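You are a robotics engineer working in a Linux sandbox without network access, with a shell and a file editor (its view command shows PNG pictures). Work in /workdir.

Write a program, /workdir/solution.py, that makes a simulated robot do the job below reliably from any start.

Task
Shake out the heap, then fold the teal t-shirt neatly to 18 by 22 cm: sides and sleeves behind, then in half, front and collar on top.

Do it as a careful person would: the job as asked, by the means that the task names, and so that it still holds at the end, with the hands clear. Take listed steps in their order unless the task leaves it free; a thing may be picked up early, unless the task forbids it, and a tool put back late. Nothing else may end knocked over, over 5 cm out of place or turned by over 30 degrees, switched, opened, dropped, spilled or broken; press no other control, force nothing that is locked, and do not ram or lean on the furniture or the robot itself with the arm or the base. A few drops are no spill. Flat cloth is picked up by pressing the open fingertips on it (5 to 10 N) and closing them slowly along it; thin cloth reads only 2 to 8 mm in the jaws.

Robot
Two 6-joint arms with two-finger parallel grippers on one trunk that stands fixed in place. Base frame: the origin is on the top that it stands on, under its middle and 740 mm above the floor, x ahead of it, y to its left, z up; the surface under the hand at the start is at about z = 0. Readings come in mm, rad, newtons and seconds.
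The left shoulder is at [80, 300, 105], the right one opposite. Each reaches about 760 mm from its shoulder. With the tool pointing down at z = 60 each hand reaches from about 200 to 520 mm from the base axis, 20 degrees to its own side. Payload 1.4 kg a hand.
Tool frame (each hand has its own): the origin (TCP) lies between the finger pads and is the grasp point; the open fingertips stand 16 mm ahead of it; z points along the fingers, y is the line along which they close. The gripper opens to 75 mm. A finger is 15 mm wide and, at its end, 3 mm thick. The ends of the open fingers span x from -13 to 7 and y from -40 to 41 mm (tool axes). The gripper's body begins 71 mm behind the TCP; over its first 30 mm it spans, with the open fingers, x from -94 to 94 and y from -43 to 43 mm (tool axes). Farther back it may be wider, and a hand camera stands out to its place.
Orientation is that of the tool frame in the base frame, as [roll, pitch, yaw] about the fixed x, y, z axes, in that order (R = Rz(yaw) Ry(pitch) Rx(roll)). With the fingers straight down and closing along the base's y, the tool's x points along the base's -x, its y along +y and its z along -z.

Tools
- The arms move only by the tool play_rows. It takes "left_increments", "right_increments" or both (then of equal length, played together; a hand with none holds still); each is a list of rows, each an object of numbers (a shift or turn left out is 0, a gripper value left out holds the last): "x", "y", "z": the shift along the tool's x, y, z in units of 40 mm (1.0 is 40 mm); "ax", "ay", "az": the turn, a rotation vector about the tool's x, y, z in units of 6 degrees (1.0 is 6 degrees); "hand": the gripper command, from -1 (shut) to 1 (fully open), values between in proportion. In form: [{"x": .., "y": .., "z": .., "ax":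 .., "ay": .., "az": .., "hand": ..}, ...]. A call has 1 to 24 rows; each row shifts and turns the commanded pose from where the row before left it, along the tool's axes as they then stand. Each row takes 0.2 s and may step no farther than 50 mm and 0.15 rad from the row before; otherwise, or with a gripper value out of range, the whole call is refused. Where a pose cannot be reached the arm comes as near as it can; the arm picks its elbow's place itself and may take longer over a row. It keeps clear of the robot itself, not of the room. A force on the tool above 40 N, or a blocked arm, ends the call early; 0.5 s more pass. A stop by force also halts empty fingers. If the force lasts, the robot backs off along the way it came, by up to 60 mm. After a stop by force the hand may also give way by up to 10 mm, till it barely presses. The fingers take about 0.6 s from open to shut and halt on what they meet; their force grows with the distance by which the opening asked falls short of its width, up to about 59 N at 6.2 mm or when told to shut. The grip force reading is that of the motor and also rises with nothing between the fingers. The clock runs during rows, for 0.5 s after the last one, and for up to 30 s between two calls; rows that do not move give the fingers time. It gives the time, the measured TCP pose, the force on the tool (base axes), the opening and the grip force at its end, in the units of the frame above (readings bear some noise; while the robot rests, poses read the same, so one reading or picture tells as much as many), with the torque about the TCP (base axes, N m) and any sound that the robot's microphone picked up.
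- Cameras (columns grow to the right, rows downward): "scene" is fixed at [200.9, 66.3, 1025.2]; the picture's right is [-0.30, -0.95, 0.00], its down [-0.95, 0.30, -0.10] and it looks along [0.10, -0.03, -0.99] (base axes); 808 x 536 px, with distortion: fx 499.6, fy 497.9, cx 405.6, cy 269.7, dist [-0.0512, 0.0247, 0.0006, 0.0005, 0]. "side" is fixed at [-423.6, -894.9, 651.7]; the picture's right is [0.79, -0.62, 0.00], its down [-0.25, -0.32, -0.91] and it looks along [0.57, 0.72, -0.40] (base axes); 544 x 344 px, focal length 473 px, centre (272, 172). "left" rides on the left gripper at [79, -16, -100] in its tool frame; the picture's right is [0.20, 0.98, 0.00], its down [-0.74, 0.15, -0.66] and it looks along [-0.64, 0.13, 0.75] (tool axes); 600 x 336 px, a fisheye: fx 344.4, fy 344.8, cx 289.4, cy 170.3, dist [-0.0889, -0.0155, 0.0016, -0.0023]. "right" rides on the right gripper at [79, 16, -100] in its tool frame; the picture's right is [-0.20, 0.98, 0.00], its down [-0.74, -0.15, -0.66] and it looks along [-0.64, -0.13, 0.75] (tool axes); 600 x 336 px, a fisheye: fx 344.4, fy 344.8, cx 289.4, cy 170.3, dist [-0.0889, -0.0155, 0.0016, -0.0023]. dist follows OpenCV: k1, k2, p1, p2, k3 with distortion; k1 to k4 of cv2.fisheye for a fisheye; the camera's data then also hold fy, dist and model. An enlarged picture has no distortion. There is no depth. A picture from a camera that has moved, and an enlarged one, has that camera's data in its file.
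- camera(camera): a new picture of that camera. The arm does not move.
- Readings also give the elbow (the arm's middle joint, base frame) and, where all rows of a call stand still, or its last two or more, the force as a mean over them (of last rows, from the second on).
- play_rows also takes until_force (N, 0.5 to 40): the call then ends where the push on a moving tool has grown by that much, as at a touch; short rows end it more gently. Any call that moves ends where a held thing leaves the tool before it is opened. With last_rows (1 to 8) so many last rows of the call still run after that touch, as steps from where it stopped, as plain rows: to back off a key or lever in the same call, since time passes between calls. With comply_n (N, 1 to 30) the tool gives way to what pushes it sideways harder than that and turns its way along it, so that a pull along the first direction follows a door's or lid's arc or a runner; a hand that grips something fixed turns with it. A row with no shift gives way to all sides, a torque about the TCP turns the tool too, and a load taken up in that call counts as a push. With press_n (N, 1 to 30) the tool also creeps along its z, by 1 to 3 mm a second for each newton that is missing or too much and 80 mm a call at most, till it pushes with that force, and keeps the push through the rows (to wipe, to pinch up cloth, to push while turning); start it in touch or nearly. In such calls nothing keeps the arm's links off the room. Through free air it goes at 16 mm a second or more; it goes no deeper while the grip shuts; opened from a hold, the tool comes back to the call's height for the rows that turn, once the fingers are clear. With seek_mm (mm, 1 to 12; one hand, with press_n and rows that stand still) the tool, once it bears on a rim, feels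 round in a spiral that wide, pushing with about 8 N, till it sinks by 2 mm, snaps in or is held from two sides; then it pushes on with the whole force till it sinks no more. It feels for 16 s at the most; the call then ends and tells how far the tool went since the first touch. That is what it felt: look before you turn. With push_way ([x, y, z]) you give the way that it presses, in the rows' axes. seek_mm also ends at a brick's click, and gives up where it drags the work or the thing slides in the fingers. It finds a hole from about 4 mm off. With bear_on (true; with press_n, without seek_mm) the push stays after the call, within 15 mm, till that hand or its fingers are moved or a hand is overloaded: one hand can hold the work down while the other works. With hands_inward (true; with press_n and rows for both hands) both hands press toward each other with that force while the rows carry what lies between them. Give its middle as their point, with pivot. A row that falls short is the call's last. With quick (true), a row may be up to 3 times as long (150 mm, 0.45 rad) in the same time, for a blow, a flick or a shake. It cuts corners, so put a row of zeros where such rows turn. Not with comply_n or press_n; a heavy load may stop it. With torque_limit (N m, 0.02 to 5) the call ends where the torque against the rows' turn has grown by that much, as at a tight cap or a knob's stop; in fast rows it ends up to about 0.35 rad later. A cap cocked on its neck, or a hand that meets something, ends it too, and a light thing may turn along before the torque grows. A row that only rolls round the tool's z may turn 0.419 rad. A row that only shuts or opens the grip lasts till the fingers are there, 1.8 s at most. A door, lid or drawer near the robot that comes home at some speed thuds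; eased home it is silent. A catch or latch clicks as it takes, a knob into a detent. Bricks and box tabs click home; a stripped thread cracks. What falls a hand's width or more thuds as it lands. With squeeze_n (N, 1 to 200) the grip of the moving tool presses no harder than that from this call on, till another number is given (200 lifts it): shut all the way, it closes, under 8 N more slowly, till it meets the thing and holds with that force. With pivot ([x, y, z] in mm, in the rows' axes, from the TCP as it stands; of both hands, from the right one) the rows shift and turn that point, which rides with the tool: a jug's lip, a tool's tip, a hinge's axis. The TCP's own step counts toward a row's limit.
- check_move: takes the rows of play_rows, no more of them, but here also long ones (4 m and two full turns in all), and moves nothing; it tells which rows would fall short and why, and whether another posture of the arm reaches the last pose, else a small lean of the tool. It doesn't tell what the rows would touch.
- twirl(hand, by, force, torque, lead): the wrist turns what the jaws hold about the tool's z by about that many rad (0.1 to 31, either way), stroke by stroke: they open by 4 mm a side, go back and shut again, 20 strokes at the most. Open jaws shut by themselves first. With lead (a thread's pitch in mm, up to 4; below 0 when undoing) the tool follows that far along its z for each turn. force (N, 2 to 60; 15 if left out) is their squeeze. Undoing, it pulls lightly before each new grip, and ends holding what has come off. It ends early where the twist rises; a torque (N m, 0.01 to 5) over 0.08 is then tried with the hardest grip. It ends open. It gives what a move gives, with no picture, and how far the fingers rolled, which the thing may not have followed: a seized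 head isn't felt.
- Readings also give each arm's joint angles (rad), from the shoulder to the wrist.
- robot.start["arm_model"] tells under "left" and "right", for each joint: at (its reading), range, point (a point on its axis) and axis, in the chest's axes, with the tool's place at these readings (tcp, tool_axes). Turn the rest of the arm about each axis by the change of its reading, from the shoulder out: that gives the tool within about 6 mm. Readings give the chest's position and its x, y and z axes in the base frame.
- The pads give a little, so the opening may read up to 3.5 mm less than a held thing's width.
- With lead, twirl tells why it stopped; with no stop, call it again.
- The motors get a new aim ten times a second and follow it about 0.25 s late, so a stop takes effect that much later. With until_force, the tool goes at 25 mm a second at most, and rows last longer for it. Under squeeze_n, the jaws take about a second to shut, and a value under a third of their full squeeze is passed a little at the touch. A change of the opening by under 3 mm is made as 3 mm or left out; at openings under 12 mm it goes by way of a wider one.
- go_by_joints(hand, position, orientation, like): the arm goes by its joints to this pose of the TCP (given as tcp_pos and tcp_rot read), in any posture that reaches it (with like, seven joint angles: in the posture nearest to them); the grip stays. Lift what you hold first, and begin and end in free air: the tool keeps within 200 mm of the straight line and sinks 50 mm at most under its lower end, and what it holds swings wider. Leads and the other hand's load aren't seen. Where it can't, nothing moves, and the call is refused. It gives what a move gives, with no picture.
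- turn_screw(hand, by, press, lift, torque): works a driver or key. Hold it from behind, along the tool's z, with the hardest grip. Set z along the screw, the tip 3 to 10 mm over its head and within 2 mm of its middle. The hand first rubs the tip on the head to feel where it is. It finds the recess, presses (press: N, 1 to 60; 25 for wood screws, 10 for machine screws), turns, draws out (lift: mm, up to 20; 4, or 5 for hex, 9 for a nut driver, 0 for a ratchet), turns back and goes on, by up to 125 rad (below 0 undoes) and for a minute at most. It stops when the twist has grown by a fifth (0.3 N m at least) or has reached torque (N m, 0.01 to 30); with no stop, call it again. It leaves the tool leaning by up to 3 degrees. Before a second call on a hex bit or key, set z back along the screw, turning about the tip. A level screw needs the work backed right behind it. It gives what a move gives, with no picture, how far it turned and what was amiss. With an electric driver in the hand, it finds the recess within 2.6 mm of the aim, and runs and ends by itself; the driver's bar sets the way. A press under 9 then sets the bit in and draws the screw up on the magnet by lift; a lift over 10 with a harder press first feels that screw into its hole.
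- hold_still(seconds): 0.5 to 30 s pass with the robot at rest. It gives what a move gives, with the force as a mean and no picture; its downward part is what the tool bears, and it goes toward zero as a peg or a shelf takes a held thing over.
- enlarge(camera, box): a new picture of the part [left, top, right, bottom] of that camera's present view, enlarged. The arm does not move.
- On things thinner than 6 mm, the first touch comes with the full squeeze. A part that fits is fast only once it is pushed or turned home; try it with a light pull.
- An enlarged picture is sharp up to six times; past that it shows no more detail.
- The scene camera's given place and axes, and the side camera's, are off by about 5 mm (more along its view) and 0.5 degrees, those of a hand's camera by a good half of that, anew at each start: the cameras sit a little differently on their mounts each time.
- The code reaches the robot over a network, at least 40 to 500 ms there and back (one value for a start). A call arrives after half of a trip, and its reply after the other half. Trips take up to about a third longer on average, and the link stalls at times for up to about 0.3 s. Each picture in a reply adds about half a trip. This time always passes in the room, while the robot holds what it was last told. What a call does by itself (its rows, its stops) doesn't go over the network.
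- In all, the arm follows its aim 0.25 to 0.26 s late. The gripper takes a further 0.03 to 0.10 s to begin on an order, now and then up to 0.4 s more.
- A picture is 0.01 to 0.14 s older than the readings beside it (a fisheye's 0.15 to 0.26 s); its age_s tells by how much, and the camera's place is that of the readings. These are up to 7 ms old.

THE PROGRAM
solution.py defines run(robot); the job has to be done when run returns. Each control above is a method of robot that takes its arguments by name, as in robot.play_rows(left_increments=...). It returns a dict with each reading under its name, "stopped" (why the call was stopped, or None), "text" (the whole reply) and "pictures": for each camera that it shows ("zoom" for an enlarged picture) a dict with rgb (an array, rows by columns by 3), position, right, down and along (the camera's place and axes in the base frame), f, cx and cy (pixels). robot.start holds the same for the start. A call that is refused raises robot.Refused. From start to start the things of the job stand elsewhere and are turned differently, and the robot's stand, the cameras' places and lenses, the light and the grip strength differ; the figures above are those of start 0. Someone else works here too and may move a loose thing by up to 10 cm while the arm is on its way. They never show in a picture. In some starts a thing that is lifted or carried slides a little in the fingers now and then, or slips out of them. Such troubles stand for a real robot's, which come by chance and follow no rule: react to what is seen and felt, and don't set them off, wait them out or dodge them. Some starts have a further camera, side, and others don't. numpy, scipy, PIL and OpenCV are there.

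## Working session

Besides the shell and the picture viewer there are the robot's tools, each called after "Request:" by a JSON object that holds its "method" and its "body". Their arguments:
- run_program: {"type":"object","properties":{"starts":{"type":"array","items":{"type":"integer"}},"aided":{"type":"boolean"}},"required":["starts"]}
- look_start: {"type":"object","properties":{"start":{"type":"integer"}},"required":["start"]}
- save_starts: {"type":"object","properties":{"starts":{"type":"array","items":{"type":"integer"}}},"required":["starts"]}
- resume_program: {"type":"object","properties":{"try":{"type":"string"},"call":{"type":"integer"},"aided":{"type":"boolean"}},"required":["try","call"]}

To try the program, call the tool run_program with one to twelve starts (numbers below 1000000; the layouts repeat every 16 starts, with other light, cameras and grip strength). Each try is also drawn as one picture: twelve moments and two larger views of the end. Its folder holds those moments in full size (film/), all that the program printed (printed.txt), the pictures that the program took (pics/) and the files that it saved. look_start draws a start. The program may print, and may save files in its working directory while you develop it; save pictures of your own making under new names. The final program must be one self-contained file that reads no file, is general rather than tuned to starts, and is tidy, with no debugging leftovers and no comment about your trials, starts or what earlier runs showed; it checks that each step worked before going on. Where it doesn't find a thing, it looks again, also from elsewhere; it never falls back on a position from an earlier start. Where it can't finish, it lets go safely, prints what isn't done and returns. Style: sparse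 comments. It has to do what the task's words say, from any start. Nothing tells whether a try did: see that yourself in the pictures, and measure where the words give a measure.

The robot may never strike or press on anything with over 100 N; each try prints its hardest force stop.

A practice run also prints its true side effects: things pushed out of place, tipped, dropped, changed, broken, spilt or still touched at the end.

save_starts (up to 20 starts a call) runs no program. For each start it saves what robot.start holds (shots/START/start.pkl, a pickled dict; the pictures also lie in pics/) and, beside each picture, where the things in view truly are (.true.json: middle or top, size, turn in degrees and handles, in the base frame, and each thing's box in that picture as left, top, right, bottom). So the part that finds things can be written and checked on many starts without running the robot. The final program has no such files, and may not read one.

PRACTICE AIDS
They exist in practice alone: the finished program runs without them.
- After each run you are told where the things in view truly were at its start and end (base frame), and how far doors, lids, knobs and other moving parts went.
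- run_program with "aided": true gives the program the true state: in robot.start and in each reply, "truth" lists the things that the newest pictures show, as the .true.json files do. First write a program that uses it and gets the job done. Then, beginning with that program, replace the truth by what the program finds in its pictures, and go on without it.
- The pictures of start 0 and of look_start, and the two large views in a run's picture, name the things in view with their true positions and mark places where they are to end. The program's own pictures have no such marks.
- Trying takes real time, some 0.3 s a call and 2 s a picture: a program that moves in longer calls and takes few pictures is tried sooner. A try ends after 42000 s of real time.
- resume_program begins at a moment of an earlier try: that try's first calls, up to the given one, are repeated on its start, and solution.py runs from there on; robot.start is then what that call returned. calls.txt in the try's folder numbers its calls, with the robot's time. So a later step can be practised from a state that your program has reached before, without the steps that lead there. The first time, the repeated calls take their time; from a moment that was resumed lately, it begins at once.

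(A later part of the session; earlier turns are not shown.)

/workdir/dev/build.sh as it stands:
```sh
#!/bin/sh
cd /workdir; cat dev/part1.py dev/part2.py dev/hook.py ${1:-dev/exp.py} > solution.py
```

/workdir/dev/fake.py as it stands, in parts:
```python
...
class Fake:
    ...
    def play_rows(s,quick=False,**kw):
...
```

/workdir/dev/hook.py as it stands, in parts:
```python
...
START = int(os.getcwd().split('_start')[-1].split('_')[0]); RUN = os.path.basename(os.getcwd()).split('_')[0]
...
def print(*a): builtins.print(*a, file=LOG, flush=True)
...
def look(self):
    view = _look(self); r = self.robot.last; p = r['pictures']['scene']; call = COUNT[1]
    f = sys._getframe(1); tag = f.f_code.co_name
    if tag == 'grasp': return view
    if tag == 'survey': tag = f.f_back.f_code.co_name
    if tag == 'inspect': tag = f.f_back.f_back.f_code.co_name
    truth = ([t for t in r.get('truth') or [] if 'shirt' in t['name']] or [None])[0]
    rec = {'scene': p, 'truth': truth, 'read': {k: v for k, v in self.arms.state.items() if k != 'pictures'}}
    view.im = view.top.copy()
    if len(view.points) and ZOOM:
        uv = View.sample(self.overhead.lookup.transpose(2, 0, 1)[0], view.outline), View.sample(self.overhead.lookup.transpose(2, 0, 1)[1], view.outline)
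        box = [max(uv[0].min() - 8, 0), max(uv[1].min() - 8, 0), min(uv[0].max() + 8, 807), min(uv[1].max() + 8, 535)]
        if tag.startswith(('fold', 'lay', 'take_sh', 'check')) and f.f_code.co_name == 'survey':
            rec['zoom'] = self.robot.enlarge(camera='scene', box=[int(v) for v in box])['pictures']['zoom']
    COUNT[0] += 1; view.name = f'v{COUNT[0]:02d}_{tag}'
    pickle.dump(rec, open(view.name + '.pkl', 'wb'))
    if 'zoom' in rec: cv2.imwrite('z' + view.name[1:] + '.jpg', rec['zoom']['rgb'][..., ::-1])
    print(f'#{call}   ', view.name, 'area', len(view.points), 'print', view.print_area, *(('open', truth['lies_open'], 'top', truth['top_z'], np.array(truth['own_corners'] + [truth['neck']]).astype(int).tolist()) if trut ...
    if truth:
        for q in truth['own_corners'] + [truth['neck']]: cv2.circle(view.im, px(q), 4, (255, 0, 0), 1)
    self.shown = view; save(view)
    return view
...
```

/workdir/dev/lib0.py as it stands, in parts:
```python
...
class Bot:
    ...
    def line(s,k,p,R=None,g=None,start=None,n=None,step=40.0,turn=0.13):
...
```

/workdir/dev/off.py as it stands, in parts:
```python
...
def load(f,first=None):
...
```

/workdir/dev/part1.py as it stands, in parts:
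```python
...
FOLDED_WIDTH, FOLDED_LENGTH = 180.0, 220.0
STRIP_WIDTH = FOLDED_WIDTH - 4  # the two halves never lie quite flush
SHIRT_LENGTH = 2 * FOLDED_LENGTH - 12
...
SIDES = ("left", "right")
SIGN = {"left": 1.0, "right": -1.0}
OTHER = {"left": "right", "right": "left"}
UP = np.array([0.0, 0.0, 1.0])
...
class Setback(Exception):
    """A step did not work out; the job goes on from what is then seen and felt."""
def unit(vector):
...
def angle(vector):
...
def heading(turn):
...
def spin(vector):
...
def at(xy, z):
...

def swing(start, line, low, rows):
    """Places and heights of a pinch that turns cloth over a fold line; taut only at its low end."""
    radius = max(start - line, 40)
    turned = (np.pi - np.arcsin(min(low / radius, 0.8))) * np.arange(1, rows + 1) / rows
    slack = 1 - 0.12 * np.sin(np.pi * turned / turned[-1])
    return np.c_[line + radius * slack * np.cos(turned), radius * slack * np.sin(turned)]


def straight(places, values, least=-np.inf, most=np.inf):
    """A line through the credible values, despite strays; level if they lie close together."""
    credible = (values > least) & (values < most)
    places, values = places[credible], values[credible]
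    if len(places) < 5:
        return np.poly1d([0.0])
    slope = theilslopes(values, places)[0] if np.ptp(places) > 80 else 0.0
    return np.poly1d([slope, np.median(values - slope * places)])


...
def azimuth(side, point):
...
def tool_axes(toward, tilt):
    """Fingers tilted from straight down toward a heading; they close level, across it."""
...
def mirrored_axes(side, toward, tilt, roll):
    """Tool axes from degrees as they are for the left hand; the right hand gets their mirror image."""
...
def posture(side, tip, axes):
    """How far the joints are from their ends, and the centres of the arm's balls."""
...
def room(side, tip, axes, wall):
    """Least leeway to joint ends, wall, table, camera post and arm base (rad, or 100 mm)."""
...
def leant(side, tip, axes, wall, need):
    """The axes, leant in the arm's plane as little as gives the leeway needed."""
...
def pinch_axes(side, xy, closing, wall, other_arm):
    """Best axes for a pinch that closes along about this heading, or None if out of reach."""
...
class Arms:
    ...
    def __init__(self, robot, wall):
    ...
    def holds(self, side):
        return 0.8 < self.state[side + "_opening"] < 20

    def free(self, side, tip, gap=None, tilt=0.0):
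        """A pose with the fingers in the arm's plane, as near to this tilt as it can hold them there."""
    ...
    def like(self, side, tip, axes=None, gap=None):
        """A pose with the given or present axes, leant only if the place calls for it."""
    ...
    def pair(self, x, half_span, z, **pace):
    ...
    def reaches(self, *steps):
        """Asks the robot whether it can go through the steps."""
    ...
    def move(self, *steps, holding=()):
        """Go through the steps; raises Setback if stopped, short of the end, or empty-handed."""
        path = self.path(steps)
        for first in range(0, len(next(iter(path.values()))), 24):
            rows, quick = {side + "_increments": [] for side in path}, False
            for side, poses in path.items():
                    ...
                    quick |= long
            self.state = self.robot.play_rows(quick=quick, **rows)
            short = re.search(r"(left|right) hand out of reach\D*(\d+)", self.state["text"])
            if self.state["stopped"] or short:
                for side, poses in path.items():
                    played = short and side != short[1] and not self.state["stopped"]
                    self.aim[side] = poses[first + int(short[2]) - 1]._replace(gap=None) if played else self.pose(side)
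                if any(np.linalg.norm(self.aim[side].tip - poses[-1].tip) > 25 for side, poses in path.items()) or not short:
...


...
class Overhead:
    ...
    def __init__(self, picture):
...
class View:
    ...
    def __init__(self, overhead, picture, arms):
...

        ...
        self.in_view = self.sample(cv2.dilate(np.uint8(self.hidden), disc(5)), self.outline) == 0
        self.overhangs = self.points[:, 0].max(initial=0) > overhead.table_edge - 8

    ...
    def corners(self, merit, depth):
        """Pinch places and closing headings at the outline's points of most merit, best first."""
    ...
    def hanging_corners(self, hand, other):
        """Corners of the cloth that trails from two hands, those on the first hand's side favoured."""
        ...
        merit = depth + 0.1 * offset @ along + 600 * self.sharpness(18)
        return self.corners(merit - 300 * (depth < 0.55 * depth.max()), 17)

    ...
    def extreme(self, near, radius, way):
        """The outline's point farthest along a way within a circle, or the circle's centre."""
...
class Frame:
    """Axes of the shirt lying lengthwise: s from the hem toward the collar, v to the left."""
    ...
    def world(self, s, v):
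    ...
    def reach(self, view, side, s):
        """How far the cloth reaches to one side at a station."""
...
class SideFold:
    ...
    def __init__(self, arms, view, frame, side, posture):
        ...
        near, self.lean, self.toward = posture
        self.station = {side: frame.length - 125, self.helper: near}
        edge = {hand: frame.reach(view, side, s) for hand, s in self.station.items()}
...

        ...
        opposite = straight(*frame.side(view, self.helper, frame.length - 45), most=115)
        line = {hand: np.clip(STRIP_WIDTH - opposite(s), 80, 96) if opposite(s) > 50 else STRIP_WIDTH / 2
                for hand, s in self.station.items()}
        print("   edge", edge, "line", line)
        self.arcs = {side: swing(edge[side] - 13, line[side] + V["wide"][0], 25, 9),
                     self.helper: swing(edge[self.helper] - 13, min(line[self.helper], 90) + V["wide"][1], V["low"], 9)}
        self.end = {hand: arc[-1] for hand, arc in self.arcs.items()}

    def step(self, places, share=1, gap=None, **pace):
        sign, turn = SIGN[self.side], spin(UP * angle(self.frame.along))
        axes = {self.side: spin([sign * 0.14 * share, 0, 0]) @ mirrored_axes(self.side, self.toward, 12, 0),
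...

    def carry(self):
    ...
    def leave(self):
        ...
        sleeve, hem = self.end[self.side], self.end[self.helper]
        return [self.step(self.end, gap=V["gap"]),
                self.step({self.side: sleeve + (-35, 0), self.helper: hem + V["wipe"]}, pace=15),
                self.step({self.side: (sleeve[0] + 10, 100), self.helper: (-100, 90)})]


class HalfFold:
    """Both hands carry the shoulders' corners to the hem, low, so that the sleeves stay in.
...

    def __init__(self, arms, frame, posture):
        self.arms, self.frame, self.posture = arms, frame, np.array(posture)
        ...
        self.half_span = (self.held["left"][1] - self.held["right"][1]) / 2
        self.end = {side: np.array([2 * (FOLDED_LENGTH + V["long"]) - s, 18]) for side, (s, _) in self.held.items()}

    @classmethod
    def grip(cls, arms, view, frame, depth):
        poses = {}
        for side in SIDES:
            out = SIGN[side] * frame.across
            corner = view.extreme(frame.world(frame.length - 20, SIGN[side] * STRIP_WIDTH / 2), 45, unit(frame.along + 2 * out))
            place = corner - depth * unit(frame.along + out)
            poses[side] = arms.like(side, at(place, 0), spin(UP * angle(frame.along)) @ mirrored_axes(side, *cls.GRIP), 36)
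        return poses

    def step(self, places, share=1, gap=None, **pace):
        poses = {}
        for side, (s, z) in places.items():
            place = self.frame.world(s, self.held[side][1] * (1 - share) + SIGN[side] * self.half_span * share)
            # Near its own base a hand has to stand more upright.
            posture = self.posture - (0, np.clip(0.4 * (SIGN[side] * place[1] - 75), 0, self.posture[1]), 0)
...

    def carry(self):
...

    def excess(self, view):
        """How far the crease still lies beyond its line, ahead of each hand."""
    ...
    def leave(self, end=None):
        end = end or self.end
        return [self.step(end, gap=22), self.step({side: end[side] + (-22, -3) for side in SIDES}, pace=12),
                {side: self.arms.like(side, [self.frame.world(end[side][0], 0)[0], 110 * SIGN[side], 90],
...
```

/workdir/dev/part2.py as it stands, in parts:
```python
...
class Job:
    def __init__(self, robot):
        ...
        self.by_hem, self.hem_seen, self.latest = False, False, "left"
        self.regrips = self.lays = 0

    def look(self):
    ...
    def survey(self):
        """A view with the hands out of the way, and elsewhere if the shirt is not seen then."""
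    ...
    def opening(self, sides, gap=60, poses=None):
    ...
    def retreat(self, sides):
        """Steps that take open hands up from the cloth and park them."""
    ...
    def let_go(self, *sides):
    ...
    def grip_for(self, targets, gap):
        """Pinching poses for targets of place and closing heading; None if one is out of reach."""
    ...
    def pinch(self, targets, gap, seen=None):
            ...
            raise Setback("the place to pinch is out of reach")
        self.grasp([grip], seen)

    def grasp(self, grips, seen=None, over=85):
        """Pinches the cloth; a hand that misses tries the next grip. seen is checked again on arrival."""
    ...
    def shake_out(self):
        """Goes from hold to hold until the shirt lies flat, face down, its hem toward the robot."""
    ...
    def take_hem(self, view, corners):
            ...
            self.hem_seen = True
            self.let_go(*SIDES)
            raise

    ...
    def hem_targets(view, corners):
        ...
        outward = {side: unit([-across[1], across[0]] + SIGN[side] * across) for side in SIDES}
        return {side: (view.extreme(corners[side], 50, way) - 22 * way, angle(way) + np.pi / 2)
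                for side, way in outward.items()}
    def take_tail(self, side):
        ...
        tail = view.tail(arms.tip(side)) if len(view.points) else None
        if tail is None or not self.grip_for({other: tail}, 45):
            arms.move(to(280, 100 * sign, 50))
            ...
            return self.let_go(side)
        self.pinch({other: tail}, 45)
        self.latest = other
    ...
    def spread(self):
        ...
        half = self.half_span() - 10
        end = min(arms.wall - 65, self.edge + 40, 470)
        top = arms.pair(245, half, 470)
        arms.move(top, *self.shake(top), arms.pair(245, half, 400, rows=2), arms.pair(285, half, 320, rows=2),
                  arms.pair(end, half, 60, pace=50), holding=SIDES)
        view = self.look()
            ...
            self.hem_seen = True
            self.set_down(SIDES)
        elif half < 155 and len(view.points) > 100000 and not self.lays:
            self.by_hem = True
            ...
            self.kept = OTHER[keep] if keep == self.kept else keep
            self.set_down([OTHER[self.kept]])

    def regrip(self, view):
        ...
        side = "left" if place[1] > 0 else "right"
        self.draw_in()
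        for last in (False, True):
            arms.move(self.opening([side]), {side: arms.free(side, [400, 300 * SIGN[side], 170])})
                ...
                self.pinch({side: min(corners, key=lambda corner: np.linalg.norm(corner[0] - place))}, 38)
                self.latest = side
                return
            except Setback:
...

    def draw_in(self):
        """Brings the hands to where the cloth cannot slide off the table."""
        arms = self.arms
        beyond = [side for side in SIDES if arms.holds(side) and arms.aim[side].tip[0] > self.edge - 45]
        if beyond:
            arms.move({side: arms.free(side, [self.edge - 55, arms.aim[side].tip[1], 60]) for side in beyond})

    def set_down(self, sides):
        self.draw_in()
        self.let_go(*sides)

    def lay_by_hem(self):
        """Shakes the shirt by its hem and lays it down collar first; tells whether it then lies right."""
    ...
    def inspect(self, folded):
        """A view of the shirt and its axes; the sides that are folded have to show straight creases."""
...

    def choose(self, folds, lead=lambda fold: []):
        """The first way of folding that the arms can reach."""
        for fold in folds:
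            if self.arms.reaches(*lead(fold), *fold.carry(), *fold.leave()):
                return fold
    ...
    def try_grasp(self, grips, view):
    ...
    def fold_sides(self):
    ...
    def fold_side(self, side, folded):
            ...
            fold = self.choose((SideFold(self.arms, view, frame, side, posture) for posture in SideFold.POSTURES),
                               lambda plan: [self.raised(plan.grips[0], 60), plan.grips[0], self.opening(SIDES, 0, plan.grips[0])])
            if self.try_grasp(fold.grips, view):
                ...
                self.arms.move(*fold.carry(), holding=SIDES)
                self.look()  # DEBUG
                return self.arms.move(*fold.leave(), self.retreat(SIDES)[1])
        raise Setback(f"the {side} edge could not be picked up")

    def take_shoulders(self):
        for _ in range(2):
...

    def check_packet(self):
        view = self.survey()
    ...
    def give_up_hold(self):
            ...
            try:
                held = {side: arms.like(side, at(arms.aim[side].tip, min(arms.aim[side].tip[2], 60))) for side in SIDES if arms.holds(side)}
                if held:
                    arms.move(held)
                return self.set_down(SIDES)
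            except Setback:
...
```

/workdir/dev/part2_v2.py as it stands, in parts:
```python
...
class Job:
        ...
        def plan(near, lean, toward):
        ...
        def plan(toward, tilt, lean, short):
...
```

View /tmp/m.png

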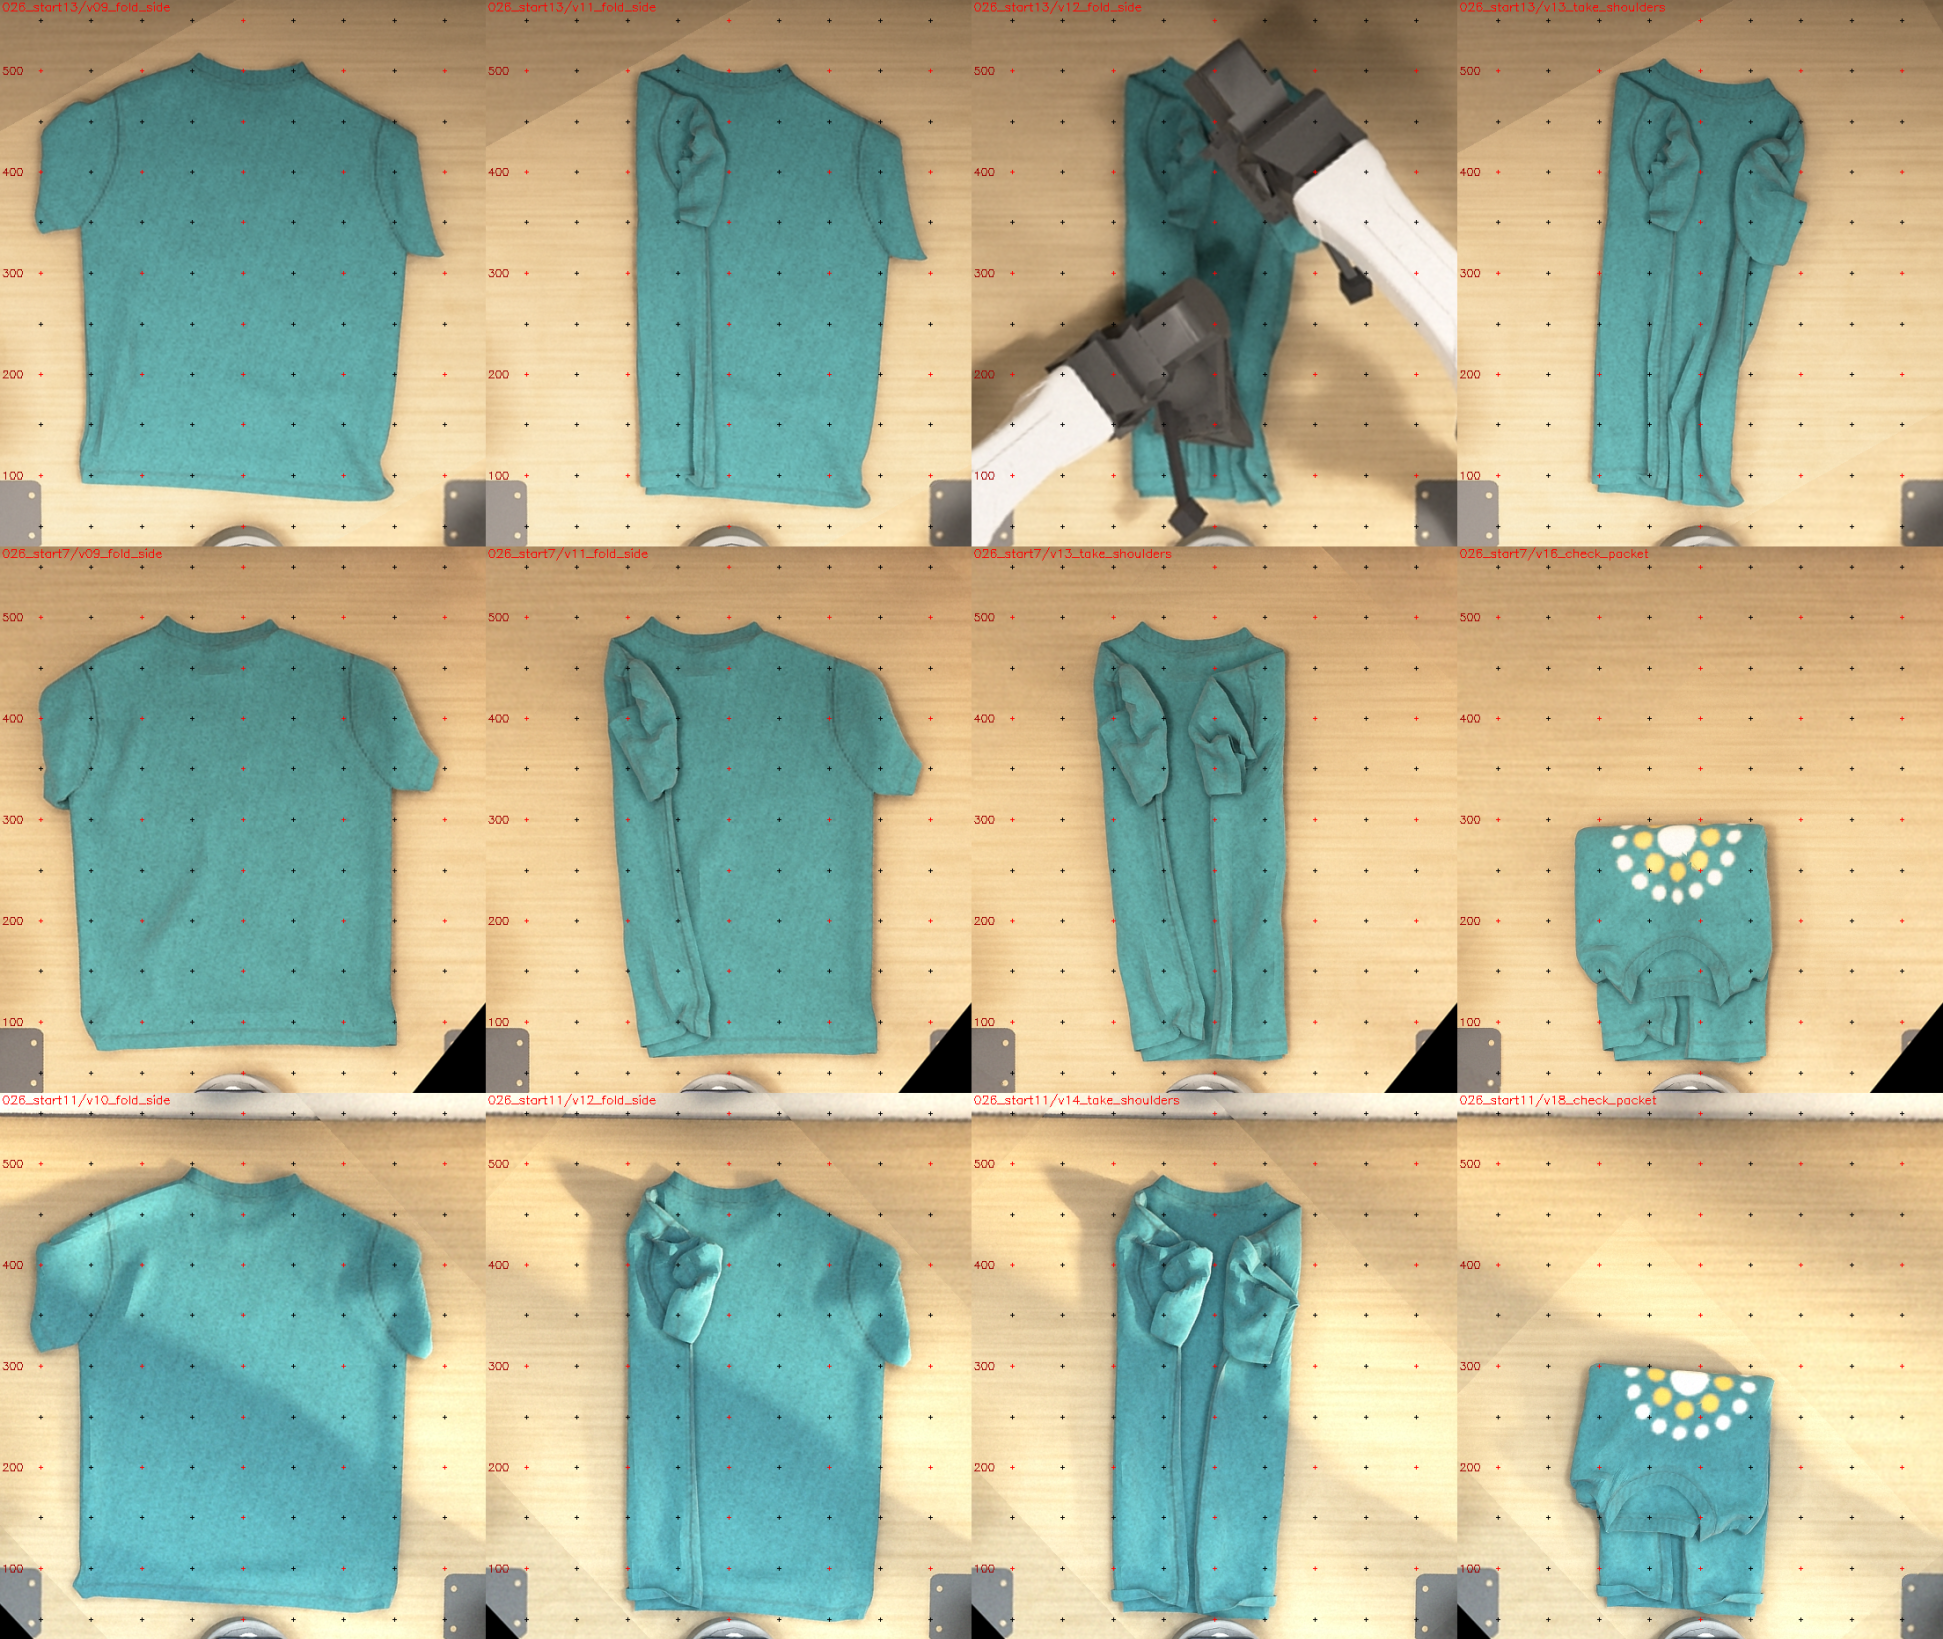

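```bash
cd /workdir; python3 - <<'E'
import pickle,glob,numpy as np
for f in sorted(glob.glob('runs/02[456]*/v*check_packet.pkl')):
    t=pickle.load(open(f,'rb'))['truth']; c=np.array(t['corners'])[:,:2]
    print(f,[round(np.linalg.norm(c[i]-c[i-1])) for i in range(4)], c.round().tolist())
print(t)
E
grep -A22 v11_take_tail runs/026_start2/log.txt | cut -c1-170; for s in 4 7 8 11; do grep -A13 "_take_shoulders" runs/026_start$s/log.txt | grep "^#.* \["| cut -c1-170; echo; done
```

```text
runs/024_start9/v09_check_packet.pkl [229, 177, 221, 178] [[81.0, 49.0], [115.0, -125.0], [332.0, -83.0], [306.0, 93.0]]
runs/025_start9/v09_check_packet.pkl [201, 172, 213, 173] [[62.0, 74.0], [75.0, -98.0], [287.0, -81.0], [262.0, 90.0]]
runs/026_start11/v18_check_packet.pkl [146, 231, 180, 234] [[51.0, -54.0], [282.0, -67.0], [292.0, 113.0], [59.0, 92.0]]
runs/026_start4/v17_check_packet.pkl [228, 150, 221, 179] [[66.0, 73.0], [72.0, -77.0], [293.0, -71.0], [291.0, 108.0]]
runs/026_start7/v16_check_packet.pkl [215, 160, 224, 184] [[72.0, 95.0], [68.0, -65.0], [292.0, -65.0], [286.0, 119.0]]
runs/026_start8/v16_check_packet.pkl [169, 217, 186, 224] [[78.0, -73.0], [295.0, -79.0], [304.0, 107.0], [80.0, 96.0]]
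{'name': 'teal t-shirt', 'centre': [213.0, 14.0, 15.0], 'corners': [[78.0, -73.0, 7.0], [295.0, -79.0, 18.0], [304.0, 107.0, 8.0], [80.0, 96.0, 6.0]], 'top_z': 44.0, 'own_corners': [[65.0, -25.0, 15.0], [87.0, 28.0, 11.0], [260.0, 92.0, 10.0], [257.0, -77.0, 19.0]], 'lies_open': 0.29, 'neck': [143.0, 11.0, 7.0]}
#64    v11_take_tail area 46441 print 71 open 0.32 top 127.0 [[315, 78, 25], [357, -49, 14], [200, -65, 14], [287, 307, 94], [258, 140, 9]]
    pinch right [195.9  -46.54] closing 158 fingers [ 0.  0. -1.]
#65 [118.5|3144] grasp r [196 -53  85] e[ 0 -6  0] F[-2 -3 -1] o44.8 f0 t0
#66 [119.9|3183] grasp r [196 -43   2] e[2 2 9] F[1 2 6] o44.8 f0 t0
#67 [121.1|3216] grasp r [189 -43   3] e[-4  2 12] F[-1  2  7] o1.6 f59 t1
#68 [123.8|3282] spread l [244 196 468] e[-1  0 -2] F[0 1 1] o4.0 f59 t-0 | r [ 241 -195  470] e[-4  1  0] F[0 1 3] o1.0 f59 t-0
#69 [124.6|3298] spread l [246 209 469] e[ 1 -3 -1] F[-1 -1  0] o4.0 f59 t0 | r [ 242 -210  468] e[-3  2 -2] F[-1  2  3] o1.0 f59 t0
#70 [125.4|3313] spread l [246 224 471] e[ 1 -4  1] F[1 0 0] o4.0 f59 t-0 | r [ 245 -222  468] e[ 0  6 -2] F[ 1  1 -4] o1.0 f59 t1
#71 [126.2|3327] spread l [250 235 469] e[ 5 -9 -1] F[ 0 -3 -3] o4.2 f59 t-1 | r [ 243 -234  469] e[-2 11 -1] F[ 1  0 -2] o1.0 f59 t1
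#72 [130.6|3396] spread l [438 222  60] e[-1 -3  0] F[-5  0 -2] o4.0 f59 t-1 | r [ 435 -221   53] e[-4  4 -7] F[-4 -1 -2] o0.6 f59 t1
setback: the right hand holds no cloth
#73 [133.0|3435] let_go r [ 294 -411  164] e[ 4 -1 -1] F[ 2 -1  2] o75.0 f0 t0
#74 [137.6|3497] take_tail l [ 261 -191  544] e[1 9 4] F[0 0 0] o4.0 f59 t-0
#75 [141.0|3556] take_tail l [282 310 102] e[2 0 7] F[ 0 -1  2] o4.0 f59 t0
#76    v12_take_tail area 62586 print 8 open 0.43 top 128.0 [[142, 125, 2], [350, -17, 2], [165, -74, 1], [286, 308, 93], [268, 131, 10]]
    pinch right [176.65 -60.52] closing 167 fingers [ 0.  0. -1.]
#77 [143.4|3602] grasp r [174 -64  85] e[-3 -4  0] F[ 0  0 -1] o45.0 f0 t0
#78 [144.8|3628] grasp r [177 -58   2] e[0 3 9] F[-2  1  9] o44.8 f0 t-0
#79 [146.0|3649] grasp r [186 -58   2] e[8 3 9] F[3 2 6] o0.0 f41 t-2
#80 [147.0|3666] grasp r [179 -66  27] e[ 2 -5 -6] F[ 0 -1 -1] o0.0 f41 t-1
setback: the right hand caught no cloth
#81 [150.2|3718] let_go r [ 290 -412  164] e[ 0 -2 -1] F[-2  1 -2] o74.9 f0 t-0
#82 [154.9|3795] take_tail l [ 264 -197  539] e[ 4  3 -1] F[-1  1 -1] o3.8 f59 t-0
#62    v13_take_shoulders area 72228 print 9 open 0.5 top 43.0 [[64, -24, 23], [83, 28, 12], [404, 55, 16], [386, -66, 16], [488, 8, 2]]
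#64 [111.3|2916] grasp l [470  82  64] e[-2  1  4] F[ 0  1 -1] o35.5 f0 t-0 | r [460 -68  61] e[-4 -2  1] F[-5 -2 -2] o35.8 f0 t-0
#66 [112.7|2936] grasp l [481  76  13] e[ 9 -5 20] F[1 0 6] o35.6 f0 t1 | r [469 -63   8] e[ 5  4 15] F[-2  0  2] o35.8 f0 t-1
#67 [113.9|2970] grasp l [480  74  13] e[ 8 -8 20] F[0 0 4] o3.0 f55 t-0 | r [472 -60   7] e[ 8  6 19] F[0 0 4] o2.5 f55 t-1
#68 [115.3|3010] fold_in_half l [483  71  19] e[-2 -2  3] F[-3  2 -1] o3.0 f56 t-1 | r [476 -60  18] e[-2  0  2] F[-4 -2  0] o2.5 f55 t0
#69    v14_fold_in_half area 70510 print 3 open 0.49 top 42.0 [[78, -21, 23], [95, 31, 12], [420, 60, 16], [402, -67, 18], [501, 10, 2]]
#71 [119.6|3153] fold_in_half l [155  65  26] e[ 3 -7  8] F[1 0 2] o2.9 f55 t15 | r [164 -54  22] e[2 6 4] F[1 1 1] o2.3 f55 t-14
#72    v15_fold_in_half area 19321 print 697 open 0.28 top 52.0 [[75, -26, 23], [89, 26, 12], [248, 80, 16], [268, -69, 16], [171, 14, 35]]

#62    v13_take_shoulders area 70320 print 130 open 0.49 top 49.0 [[69, -6, 27], [86, 19, 21], [399, 105, 19], [375, -27, 13], [484, 24, 2]]
#64 [123.9|2757] grasp l [456 104  62] e[-5  3  2] F[-4  1  0] o35.6 f0 t0 | r [451 -57  62] e[-3 -2  2] F[-2 -1 -1] o36.0 f0 t-0
#66 [126.0|2780] grasp l [468  97  11] e[ 7 -3 18] F[1 0 4] o35.6 f0 t1 | r [460 -50  10] e[ 6  5 17] F[0 0 5] o36.0 f0 t-1
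#67 [127.9|2839] grasp l [468  94  11] e[ 8 -6 19] F[-1  0  4] o2.8 f55 t0 | r [462 -48  10] e[ 8  7 19] F[-1 -1  5] o3.4 f55 t-0
#68 [129.3|2894] fold_in_half l [472  94  19] e[-3 -1  3] F[-4  1  0] o2.8 f55 t-1 | r [466 -46  18] e[-3  2  2] F[-3 -1 -1] o3.4 f55 t0
#69    v14_fold_in_half area 67858 print 39 open 0.49 top 45.0 [[81, 4, 23], [99, 23, 20], [415, 108, 20], [392, -28, 13], [500, 26, 2]]

#61    v13_take_shoulders area 75346 print 0 open 0.52 top 41.0 [[70, -26, 18], [92, 29, 13], [389, 88, 21], [366, -62, 16], [491, 15, 2]]
#63 [107.9|2882] grasp l [470 104  62] e[-3  4  2] F[-3  1  0] o35.7 f0 t0 | r [473 -54  62] e[-1 -6  2] F[-3 -2  0] o35.7 f0 t-0
#65 [109.2|2903] grasp l [481  94  15] e[ 9 -4 22] F[-1  1  7] o35.7 f0 t1 | r [478 -44   6] e[ 6  1 13] F[0 0 2] o35.7 f0 t-1
#66 [110.4|2941] grasp l [480  91  15] e[ 8 -6 22] F[0 0 4] o2.4 f58 t0 | r [480 -41   5] e[ 8  4 18] F[-1  0  4] o2.7 f58 t-0
#67 [111.6|2976] fold_in_half l [480  91  19] e[0 0 3] F[-2  3  0] o2.4 f58 t-0 | r [479 -42  20] e[-1 -1  4] F[-3 -2  0] o2.7 f58 t0
#68    v14_fold_in_half area 72365 print 0 open 0.51 top 41.0 [[79, -21, 15], [101, 31, 13], [402, 88, 21], [376, -62, 17], [501, 13, 2]]
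#70 [115.8|3096] fold_in_half l [162  75  24] e[ 4 -5  6] F[ 1 -1  2] o2.4 f58 t15 | r [166 -47  22] e[4 5 4] F[1 3 1] o2.7 f58 t-15

#68    v14_take_shoulders area 70501 print 55 open 0.5 top 41.0 [[54, 13, 15], [62, 40, 19], [395, 52, 17], [365, -72, 24], [471, 6, 2]]
#70 [120.3|2999] grasp l [441  74  62] e[-3  2  2] F[-3  2 -1] o36.0 f0 t0 | r [446 -78  59] e[ 1 -6 -1] F[-2 -2 -1] o36.0 f0 t-0
#72 [121.6|3023] grasp l [455  61  21] e[ 10 -10  28] F[-2  2  9] o36.0 f0 t1 | r [454 -67   4] e[12  0 11] F[0 0 3] o36.0 f0 t-0
#73 [123.5|3079] grasp l [455  58  22] e[ 10 -14  29] F[-1  0  8] o3.4 f57 t0 | r [457 -63   3] e[14  4 18] F[0 0 2] o2.5 f58 t-1
#74 [124.9|3125] fold_in_half l [469  54  23] e[-3 -3  7] F[-4  1  0] o3.4 f57 t-1 | r [475 -63  15] e[ 2  0 -1] F[-2 -1 -1] o2.5 f57 t-0
#75    v15_fold_in_half area 67223 print 38 open 0.47 top 42.0 [[81, 17, 15], [89, 43, 19], [427, 47, 16], [396, -73, 32], [498, 0, 2]]
```

```bash
cd /workdir; grep -h -B2 "caught no cloth" runs/0[12]*/log.txt | grep -o "o[0-9.]* f[0-9]*" | awk '{v=substr($1,2)+0; if (v<1.5) print}' | sort | uniq -c; echo; for d in runs/02[16]_*; do echo -n "$d: "; grep -o "o[0-9.]* f[0-9]*" $d/log.txt | awk '{v=substr($1,2)+0; if (v<2.2) print}' | sort | uniq -c | awk '{printf "%s %s (%s); ", $2,$3,$1}'; echo; done; sed -n 326,347p dev/part1.py; cat dev/fake3.py
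```

```text
      2 o0.0 f41
      2 o0.0 f52

runs/021_start0: o1.7 f58 (1); o1.7 f59 (1); 
runs/021_start1: o0.0 f46 (1); o1.1 f60 (2); o2.1 f60 (5); 
runs/021_start12: o2.0 f51 (4); 
runs/021_start14: o0.0 f46 (1); o1.6 f60 (3); o1.9 f60 (3); 
runs/021_start2: o0.0 f37 (1); o0.0 f43 (1); o1.0 f58 (1); o1.0 f59 (3); o1.0 f60 (1); o1.1 f59 (1); o1.3 f58 (1); o1.3 f59 (6); o1.3 f60 (1); o1.4 f59 (2); o1.6 f58 (1); o1.6 f59 (3); o1.8 f59 (6); o1.9 f58 (1); o1.9 f59 (5); 
runs/021_start5: 
runs/021_start6: 
runs/021_start9: o0.0 f40 (2); o0.0 f41 (1); 
runs/026_start10: 
runs/026_start11: o0.0 f0 (1); o1.2 f6 (1); o1.6 f9 (1); 
runs/026_start13: o2.0 f53 (11); o2.0 f54 (2); 
runs/026_start2: o0.0 f41 (2); o0.0 f52 (2); o0.6 f59 (1); o1.0 f59 (4); o1.4 f59 (3); o1.4 f60 (2); o1.6 f59 (8); o1.8 f58 (1); o1.8 f59 (6); o1.8 f60 (1); o1.9 f58 (3); o1.9 f59 (3); 
runs/026_start3: 
runs/026_start4: 
runs/026_start7: o1.9 f55 (1); 
runs/026_start8: o1.7 f58 (2); o2.0 f58 (4); 
        seen = (x + 1j * y) * scale + shift
        self.lookup = project(picture, np.dstack([seen.real, seen.imag, np.full(VIEW_SHAPE, CLOTH_HEIGHT)]))
        self.covered = ((self.lookup > 1) & (self.lookup < np.array(picture["rgb"].shape[1::-1]) - 2)).all(axis=2)

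    def top_view(self, picture):
        return cv2.remap(picture["rgb"], self.lookup, None, cv2.INTER_CUBIC, borderMode=cv2.BORDER_REPLICATE)

    def find_plate(self, grey, sign, reach=28):
        """True and seen place of a base plate's inner end, as complex numbers."""
        x, y = np.mgrid[15:106, 188:237]
        plate = (abs(x - 60) <= 34) & (y >= 200) & (np.hypot(abs(x - 60) - 20, y - 210) > 3)
        pattern = cv2.GaussianBlur(np.float32(~plate), (0, 0), 1.2)[:, ::int(sign)]
        row, column = int(15 - CORNER[0]) - reach, int(min(188 * sign, 236 * sign) - CORNER[1]) - reach
        window = np.s_[row:row + 91 + 2 * reach, column:column + 49 + 2 * reach]
        match = cv2.matchTemplate(grey[window], np.ascontiguousarray(pattern), cv2.TM_CCOEFF_NORMED)
        down, across = np.unravel_index(match.argmax(), match.shape)
        if match.max() < 0.8 or self.covered[window][down:down + 91, across:across + 49].mean() < 0.85:
            return None
        true = complex(60, 205 * sign)
        return true, true + complex(down - reach, across - reach)

    def find_edge(self, top):
"""kinematic stand-in that feeds given saved pictures in turn: fake3.py START pkl..."""
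import sys,os,pickle,runpy,numpy as np
sys.path.insert(0,'/workdir/dev')
from fake import Fake
class F(Fake):
    def camera(s,camera):
        f=sys._getframe(1); names=[]
        while f: names.append(f.f_code.co_name); f=f.f_back
        if 'grasp' not in names: s.i+=1
        d=pickle.load(open(s.files[min(s.i,len(s.files)-1)],'rb'))
        r=s.reply(); r['pictures'][camera]=d['scene']; s.t+=.3; return r
    def reply(s):
        r=Fake.reply(s); tip={k:s.p[k]+s.R[k]@[-3,0,16] for k in s.p}
        for k in s.p: r[k+'_tcp_pos'][2]+=max(0,2-tip[k][2])
        return r
no=int(sys.argv[1]); files=[os.path.abspath(f) for f in sys.argv[2:]]
d=f'/tmp/fake/x_start{no}'; os.makedirs(d,exist_ok=True); os.chdir(d)
r=F(no%16); r.i=-1; r.files=files
runpy.run_path('/workdir/solution.py')['run'](r); print(open('log.txt').read())
```

```bash
cd /workdir; python3 - <<'E'
import re
p1=open('dev/part1.py').read(); p2=open('dev/part2.py').read()
def rep(s,a,b):
    assert s.count(a)==1,(s.count(a),a); return s.replace(a,b)
p1=rep(p1,p1[p1.index('def swing('):p1.index('def straight(')],'''def swing(start, end, low, rows):
    """Places and heights of a pinch that turns cloth over; it rises steeply, or the cloth would only slide."""
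    high = max(0.45 * (start - end), V["high"])
    turned = (np.pi - np.arcsin(low / high)) * np.arange(1, rows + 1) / rows
    return np.c_[start + (end - start) * (1 - np.cos(turned)) / (1 - np.cos(turned[-1])), high * np.sin(turned)]


''')
p1=rep(p1,'return 0.8 < self.state','return 0.3 < self.state')
p1=rep(p1,'''        line = {hand: np.clip(STRIP_WIDTH - opposite(s), 80, 96) if opposite(s) > 50 else STRIP_WIDTH / 2''','''        line = {hand: np.clip(STRIP_WIDTH - opposite(s), 80, 92) if opposite(s) > 50 else STRIP_WIDTH / 2''')
p1=rep(p1,p1[p1.index('        self.arcs = {side: swing('):p1.index('        self.end = {hand: arc[-1]')],'''        self.arcs = {}
        for hand, taken_up, low in ((side, V["extra"][0], 25), (self.helper, V["extra"][1], 28)):
            start = edge[hand] - 13
            self.arcs[hand] = swing(start, min(2 * line[hand] - start + taken_up, start - 84), low, 9)
''')
p1=rep(p1,'self.station = {side: frame.length - 125, self.helper: near}','self.station = {side: min(frame.length - 125, view.table_edge - 25 - frame.origin[0]), self.helper: near}')
p1=rep(p1,'''        self.overhangs = self.points[:, 0].max(initial=0) > overhead.table_edge - 8''','''        self.table_edge = overhead.table_edge
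        self.overhangs = self.points[:, 0].max(initial=0) > self.table_edge - 8''')
p1=rep(p1,'gap=V["gap"]','gap=28'); p1=rep(p1,'hem + V["wipe"]','hem + (-28, 6)')
p1=rep(p1,'0.55 * depth.max()), 17)','''0.55 * depth.max()), 10)

    def edge_beside(self, corner, toward):
        """A pinch on the very edge, a hand's width from a corner."""
        away = abs(np.hypot(*(self.outline - corner).T) - 72)
        return next(self.corners(-np.hypot(*(self.outline - toward[:2]).T) - 10 * away, 6))''')
p1=rep(p1,'def __init__(self, arms, frame, posture):','def __init__(self, arms, frame, posture, short):')
p1=rep(p1,'2 * (FOLDED_LENGTH + V["long"]) - s, 18','2 * FOLDED_LENGTH + short - s, 18')
p1=rep(p1,p1[p1.index('    @classmethod\n    def grip'):p1.index('    def step(self, places, share=1, gap=None, **pace):\n        poses = {}')],'''    @classmethod
    def grip(cls, arms, frame, places):
        return {side: arms.like(side, at(place, 0), spin(UP * angle(frame.along)) @ mirrored_axes(side, *cls.GRIP), 36)
                for side, place in places.items()}

    @staticmethod
    def shoulders(view, frame, depth):
        places = {}
        for side in SIDES:
            out = SIGN[side] * frame.across
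            corner = view.extreme(frame.world(frame.length - 20, SIGN[side] * STRIP_WIDTH / 2), 45, unit(frame.along + 2 * out))
            places[side] = corner - depth * unit(frame.along + out)
        return places

''')
p1=rep(p1,p1[p1.index('    def excess(self, view):'):p1.index('        return [self.step(end, gap=22)')],'''    def pleat(self, way):
        """From a hold halfway along the strip, lays its lower part in a pleat that shortens it."""
        self.end = {side: np.array([s - way, 34]) for side, (s, _) in self.held.items()}
        return [self.step({side: (s - 0.3 * way, 62) for side, (s, _) in self.held.items()}, 0.3, pace=20),
                self.step({side: self.end[side] + (10, 22) for side in SIDES}, 0.9, pace=20), self.step(self.end, pace=20)]

    def leave(self, slide=-22):
        end = self.end
''')
p1=rep(p1,'end[side] + (-22, -3)','end[side] + (slide, -3)')
p1=rep(p1,'''            self.state = self.robot.play_rows(quick=quick, **rows)
''','''            try:
                self.state = self.robot.play_rows(quick=quick, **rows)
            except self.robot.Refused as refusal:
                self.aim = before
                raise Setback(f"a move was refused: {refusal}")
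''')
p1=rep(p1,'''            rows, quick = {side + "_increments": [] for side in path}, False''','''            rows, quick, before = {side + "_increments": [] for side in path}, False, dict(self.aim)''')

p2=rep(p2,'self.regrips = self.lays = 0','self.rounds = self.regrips = self.lays = 0')
p2=rep(p2,'''        self.grasp([grip], seen)
''','''        # After a miss the pinch goes deeper and leans, for one finger may have passed over the cloth.
        grips = [{side: self.arms.like(side, tip + at(deeper * heading(targets[side][1] - np.pi / 2), 0), axes @ spin([lean, 0, 0]), gap)
                  for side, (tip, axes, _) in grip.items()} for deeper, lean in ((5, 0.09), (10, -0.09))]
        self.grasp([grip] + grips, seen)
''')
p2=rep(p2,'- 22 * way, angle(way) + np.pi / 2)','- 22 * way, angle(-way) + np.pi / 2)')
p2=rep(p2,'self.grip_for({other: tail}, 45)','self.grip_for({other: tail}, 40)'); p2=rep(p2,'self.pinch({other: tail}, 45)','self.pinch({other: tail}, 40)')
p2=rep(p2,'''        end = min(arms.wall - 65, self.edge + 40, 470)''','''        end = min(arms.wall - 65, self.edge - 48, 470)''')
p2=rep(p2,'''arms.pair(245, half, 400, rows=2), arms.pair(285, half, 320, rows=2),
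                  arms.pair(end, half, 60, pace=50), holding=SIDES)''','''arms.pair(min(end - 170, 245), half, 400, rows=2),
                  arms.pair(end - 185, half, 320, rows=2), arms.pair(end, half, 60, pace=50), holding=SIDES)''')
p2=rep(p2,p2[p2.index('        self.draw_in()\n        for last in'):p2.index('                self.latest = side\n                return')],'''        self.rounds += self.regrips == 1
        for last in (False, True):
            arms.move(self.opening([side]), {side: arms.free(side, [400, 300 * SIGN[side], 170])})
            view = self.look()
            target = min(view.hanging_corners(*hands), key=lambda corner: np.linalg.norm(corner[0] - place))
            # Two corners may lie on each other, so every other round the edge beside them is taken.
            if self.regrips == 1 and self.rounds % 2 == V["beside"]:
                target = view.edge_beside(target[0], arms.tip(OTHER[side]))
            try:
                self.pinch({side: target}, 30)
''')
p2=rep(p2,'''    def draw_in(self):
        """Brings the hands to where the cloth cannot slide off the table."""
        arms = self.arms
        beyond = [side for side in SIDES if arms.holds(side) and arms.aim[side].tip[0] > self.edge - 45]
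        if beyond:
            arms.move({side: arms.free(side, [self.edge - 55, arms.aim[side].tip[1], 60]) for side in beyond})

    def set_down(self, sides):
        self.draw_in()
        self.let_go(*sides)

''','')
p2=rep(p2,'self.set_down(SIDES)\n        elif half','self.let_go(*SIDES)\n        elif half')
p2=rep(p2,'self.set_down([OTHER[self.kept]])','self.let_go(OTHER[self.kept])')
p2=rep(p2,'''                held = {side: arms.like(side, at(arms.aim[side].tip, min(arms.aim[side].tip[2], 60))) for side in SIDES if arms.holds(side)}
                if held:
                    arms.move(held)
                return self.set_down(SIDES)''','''                held = {side: arms.like(side, np.minimum(arms.aim[side].tip, [self.edge - 55, np.inf, 60]))
                        for side in SIDES if arms.holds(side)}
                if held:
                    arms.move(held)
                return self.let_go(*SIDES)''')
p2=rep(p2,'else 88','else 84')
p2=rep(p2,p2[p2.index('    def take_shoulders(self):'):p2.index('    def check_packet(self):')],'''    def take_strip(self, places):
        """Pinches the strip at the places that are picked in a fresh view."""
        for _ in range(2):
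            view = self.survey()
            frame = Frame(view, SIDES)
            if self.try_grasp([HalfFold.grip(self.arms, frame, places(view, frame, depth)) for depth in (15, 19, 11)], view):
                return frame
        raise Setback("the folded strip could not be picked up")

    def bring_collar_up(self):
        """Draws a collar that hangs over the table's edge onto the table."""
        def waist(view, frame, depth):
            return {side: frame.world(225, SIGN[side] * (frame.reach(view, side, 225) + 4 - depth)) for side in SIDES}

        frame = self.take_strip(waist)
        way = frame.origin[0] + SHIRT_LENGTH + 22 - self.edge
        fold = self.choose((HalfFold(self.arms, frame, posture, 0) for posture in HalfFold.POSTURES),
                           lambda plan: plan.pleat(way) + plan.leave(0))
        self.arms.move(*fold.pleat(way), holding=SIDES)
        self.arms.move(*fold.leave(0), self.retreat(SIDES)[1])

    def fold_in_half(self):
        arms = self.arms
        if self.inspect(SIDES)[0].overhangs:
            self.bring_collar_up()
        frame = self.take_strip(HalfFold.shoulders)
        # The strip is drawn straight and its hem clear of the camera post's foot.
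        way = max(0, min(85 + SHIRT_LENGTH - frame.origin[0] - frame.length,
                         arms.wall - 42 - max(arms.tip(side)[0] for side in SIDES)))
        arms.move(dict({side: arms.like(side, at(arms.tip(side)[:2] + way * frame.along, 18)) for side in SIDES}, pace=14),
                  holding=SIDES)
        frame = Frame(self.look(), SIDES)
        print("hem", frame.origin, frame.along)
        fold = self.choose((HalfFold(arms, frame, posture, short) for short in (V["short"], 26) for posture in HalfFold.POSTURES),
                           lambda plan: plan.carry() + plan.leave())
        arms.move(*fold.carry(), holding=SIDES)
        arms.move(*fold.leave(), self.retreat(SIDES)[1])
        self.check_packet()

''')
p2=rep(p2,'''    def choose(self, folds, lead=lambda fold: []):''','''    def choose(self, folds, steps):''')
p2=rep(p2,'self.arms.reaches(*lead(fold), *fold.carry(), *fold.leave())','self.arms.reaches(*steps(fold))')
p2=rep(p2,'''self.opening(SIDES, 0, plan.grips[0])])''','''self.opening(SIDES, 0, plan.grips[0]),
                                             *plan.carry(), *plan.leave()])''')
p2=rep(p2,'                self.look()  # DEBUG\n','')
open('dev/part1.py','w').write(p1); open('dev/part2.py','w').write(p2)
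h=open('dev/hook.py').read()
h=h.replace("('fold', 'lay', 'take_sh', 'check')","('fold', 'lay', 'take_st', 'check')")
open('dev/hook.py','w').write(h)
E
cat > dev/exp.py <<'E'
V = dict(high=64, extra=(40, 16), short=6, beside=1 if START in (10, 26, 19) else 0)
def experiment(job):
    LIMIT[0] = 150
    job.shake_out()
    LIMIT[0] = job.arms.state['clock'] + 90
    job.fold_sides()
    job.fold_in_half()
E
sh dev/build.sh; cat dev/fake.py | head -60; python3 - <<'E'
exec(open('/workdir/dev/part1.py').read())
for p in [(181,200,400),(166,200,320),(166,150,320),(166,240,320),(260,200,190),(351,200,60)]:
    ax=leant('left',np.array(p,float),tool_axes(azimuth('left',p),0),620,0.1); print(p,round(room('left',np.array(p,float),ax,620),2),ax[:,2].round(2))
for xy in [(150,140),(170,130),(130,140),(190,135)]:
    a=pinch_axes('left',np.array(xy),np.radians(45),620,posture('right',np.array([290,-410,165.]),tool_axes(0,0))[1]); print(xy,None if a is None else a[:,2].round(2))
E
```

```text
"""kinematic stand-in: catches coding errors and unreachable rows before a slow run"""
import sys,os,pickle,runpy,numpy as np,tempfile,json
sys.path.insert(0,'/workdir/dev')
from lib0 import ik,Rot
class Fake:
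    class Refused(Exception): pass
    def __init__(s,no):
        s.start=pickle.load(open(f'/workdir/shots/{no}/start.pkl','rb')); s.tr=json.load(open(f'/workdir/shots/{no}/pics/000_scene.true.json'))['things']; s.start['truth']=s.tr
        s.p={k:np.array(s.start[k+'_tcp_pos']) for k in('left','right')}; s.R={k:Rot.from_euler('xyz',s.start[k+'_tcp_rot']).as_matrix() for k in s.p}; s.t=0; s.g={k:75 for k in s.p}
    def reply(s):
        r={'stopped':None,'text':'clock','clock':s.t,'pictures':{},'truth':s.tr}
        for k in s.p: r.update({k+'_tcp_pos':list(s.p[k]),k+'_tcp_rot':list(Rot.from_matrix(s.R[k]).as_euler('xyz')),k+'_force':[0,0,0],k+'_opening':s.g[k],k+'_finger_force':0})
        return r
    def play_rows(s,quick=False,**kw):
        for k in s.p:
            rows=kw.get(k+'_increments')
            if not rows: continue
            assert len(rows)<=24; n=len(rows)
            for row in rows:
                d=np.array([row.get(a,0) for a in 'xyz'])*40; w=np.radians(6)*np.array([row.get(a,0) for a in('ax','ay','az')])
                f=3 if quick else 1
                assert np.linalg.norm(d)<=50*f and np.linalg.norm(w)<=0.15*f,(d,w); assert abs(row.get('hand',0))<=1
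                s.p[k]=s.p[k]+s.R[k]@d; s.R[k]=s.R[k]@Rot.from_rotvec(w).as_matrix()
                if 'hand' in row: s.g[k]=max(4,(row['hand']+1)*37.5)
                m,q,pt=ik(k,s.p[k],s.R[k])
                if m<0: print('   FAKE unreachable',k,np.round(s.p[k]),np.round(q,2),round(m,2))
        s.t+=0.2*n+0.7; return s.reply()
    def check_move(s,**kw):
        assert all(len(v)<=24 for v in kw.values() if isinstance(v,list)); return s.reply()
    def hold_still(s,seconds): s.t+=seconds; return s.reply()
    def camera(s,camera): r=s.reply(); r['pictures'][camera]=s.start['pictures'][camera]; s.t+=.3; return r
    def enlarge(s,camera,box): r=s.reply(); r['pictures']['zoom']=s.start['pictures'][camera]; s.t+=.3; return r
if __name__=='__main__':
    for no in map(int,sys.argv[1:]):
        d=f'/tmp/fake/x_start{no}'; os.makedirs(d,exist_ok=True); os.chdir(d)
        runpy.run_path('/workdir/solution.py')['run'](Fake(no%16))
(181, 200, 400) -0.03 [ 0.66 -0.55 -0.51]
(166, 200, 320) 0.04 [ 0.56 -0.53 -0.64]
(166, 150, 320) 0.12 [ 0.43 -0.61 -0.67]
(166, 240, 320) -0.08 [ 0.62 -0.35 -0.7 ]
(260, 200, 190) 0.13 [ 0.25 -0.12 -0.96]
(351, 200, 60) 0.37 [ 0. -0. -1.]
(150, 140) [ 0. -0. -1.]
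(170, 130) [ 0. -0. -1.]
(130, 140) [ 0. -0. -1.]
(190, 135) [ 0. -0. -1.]
```

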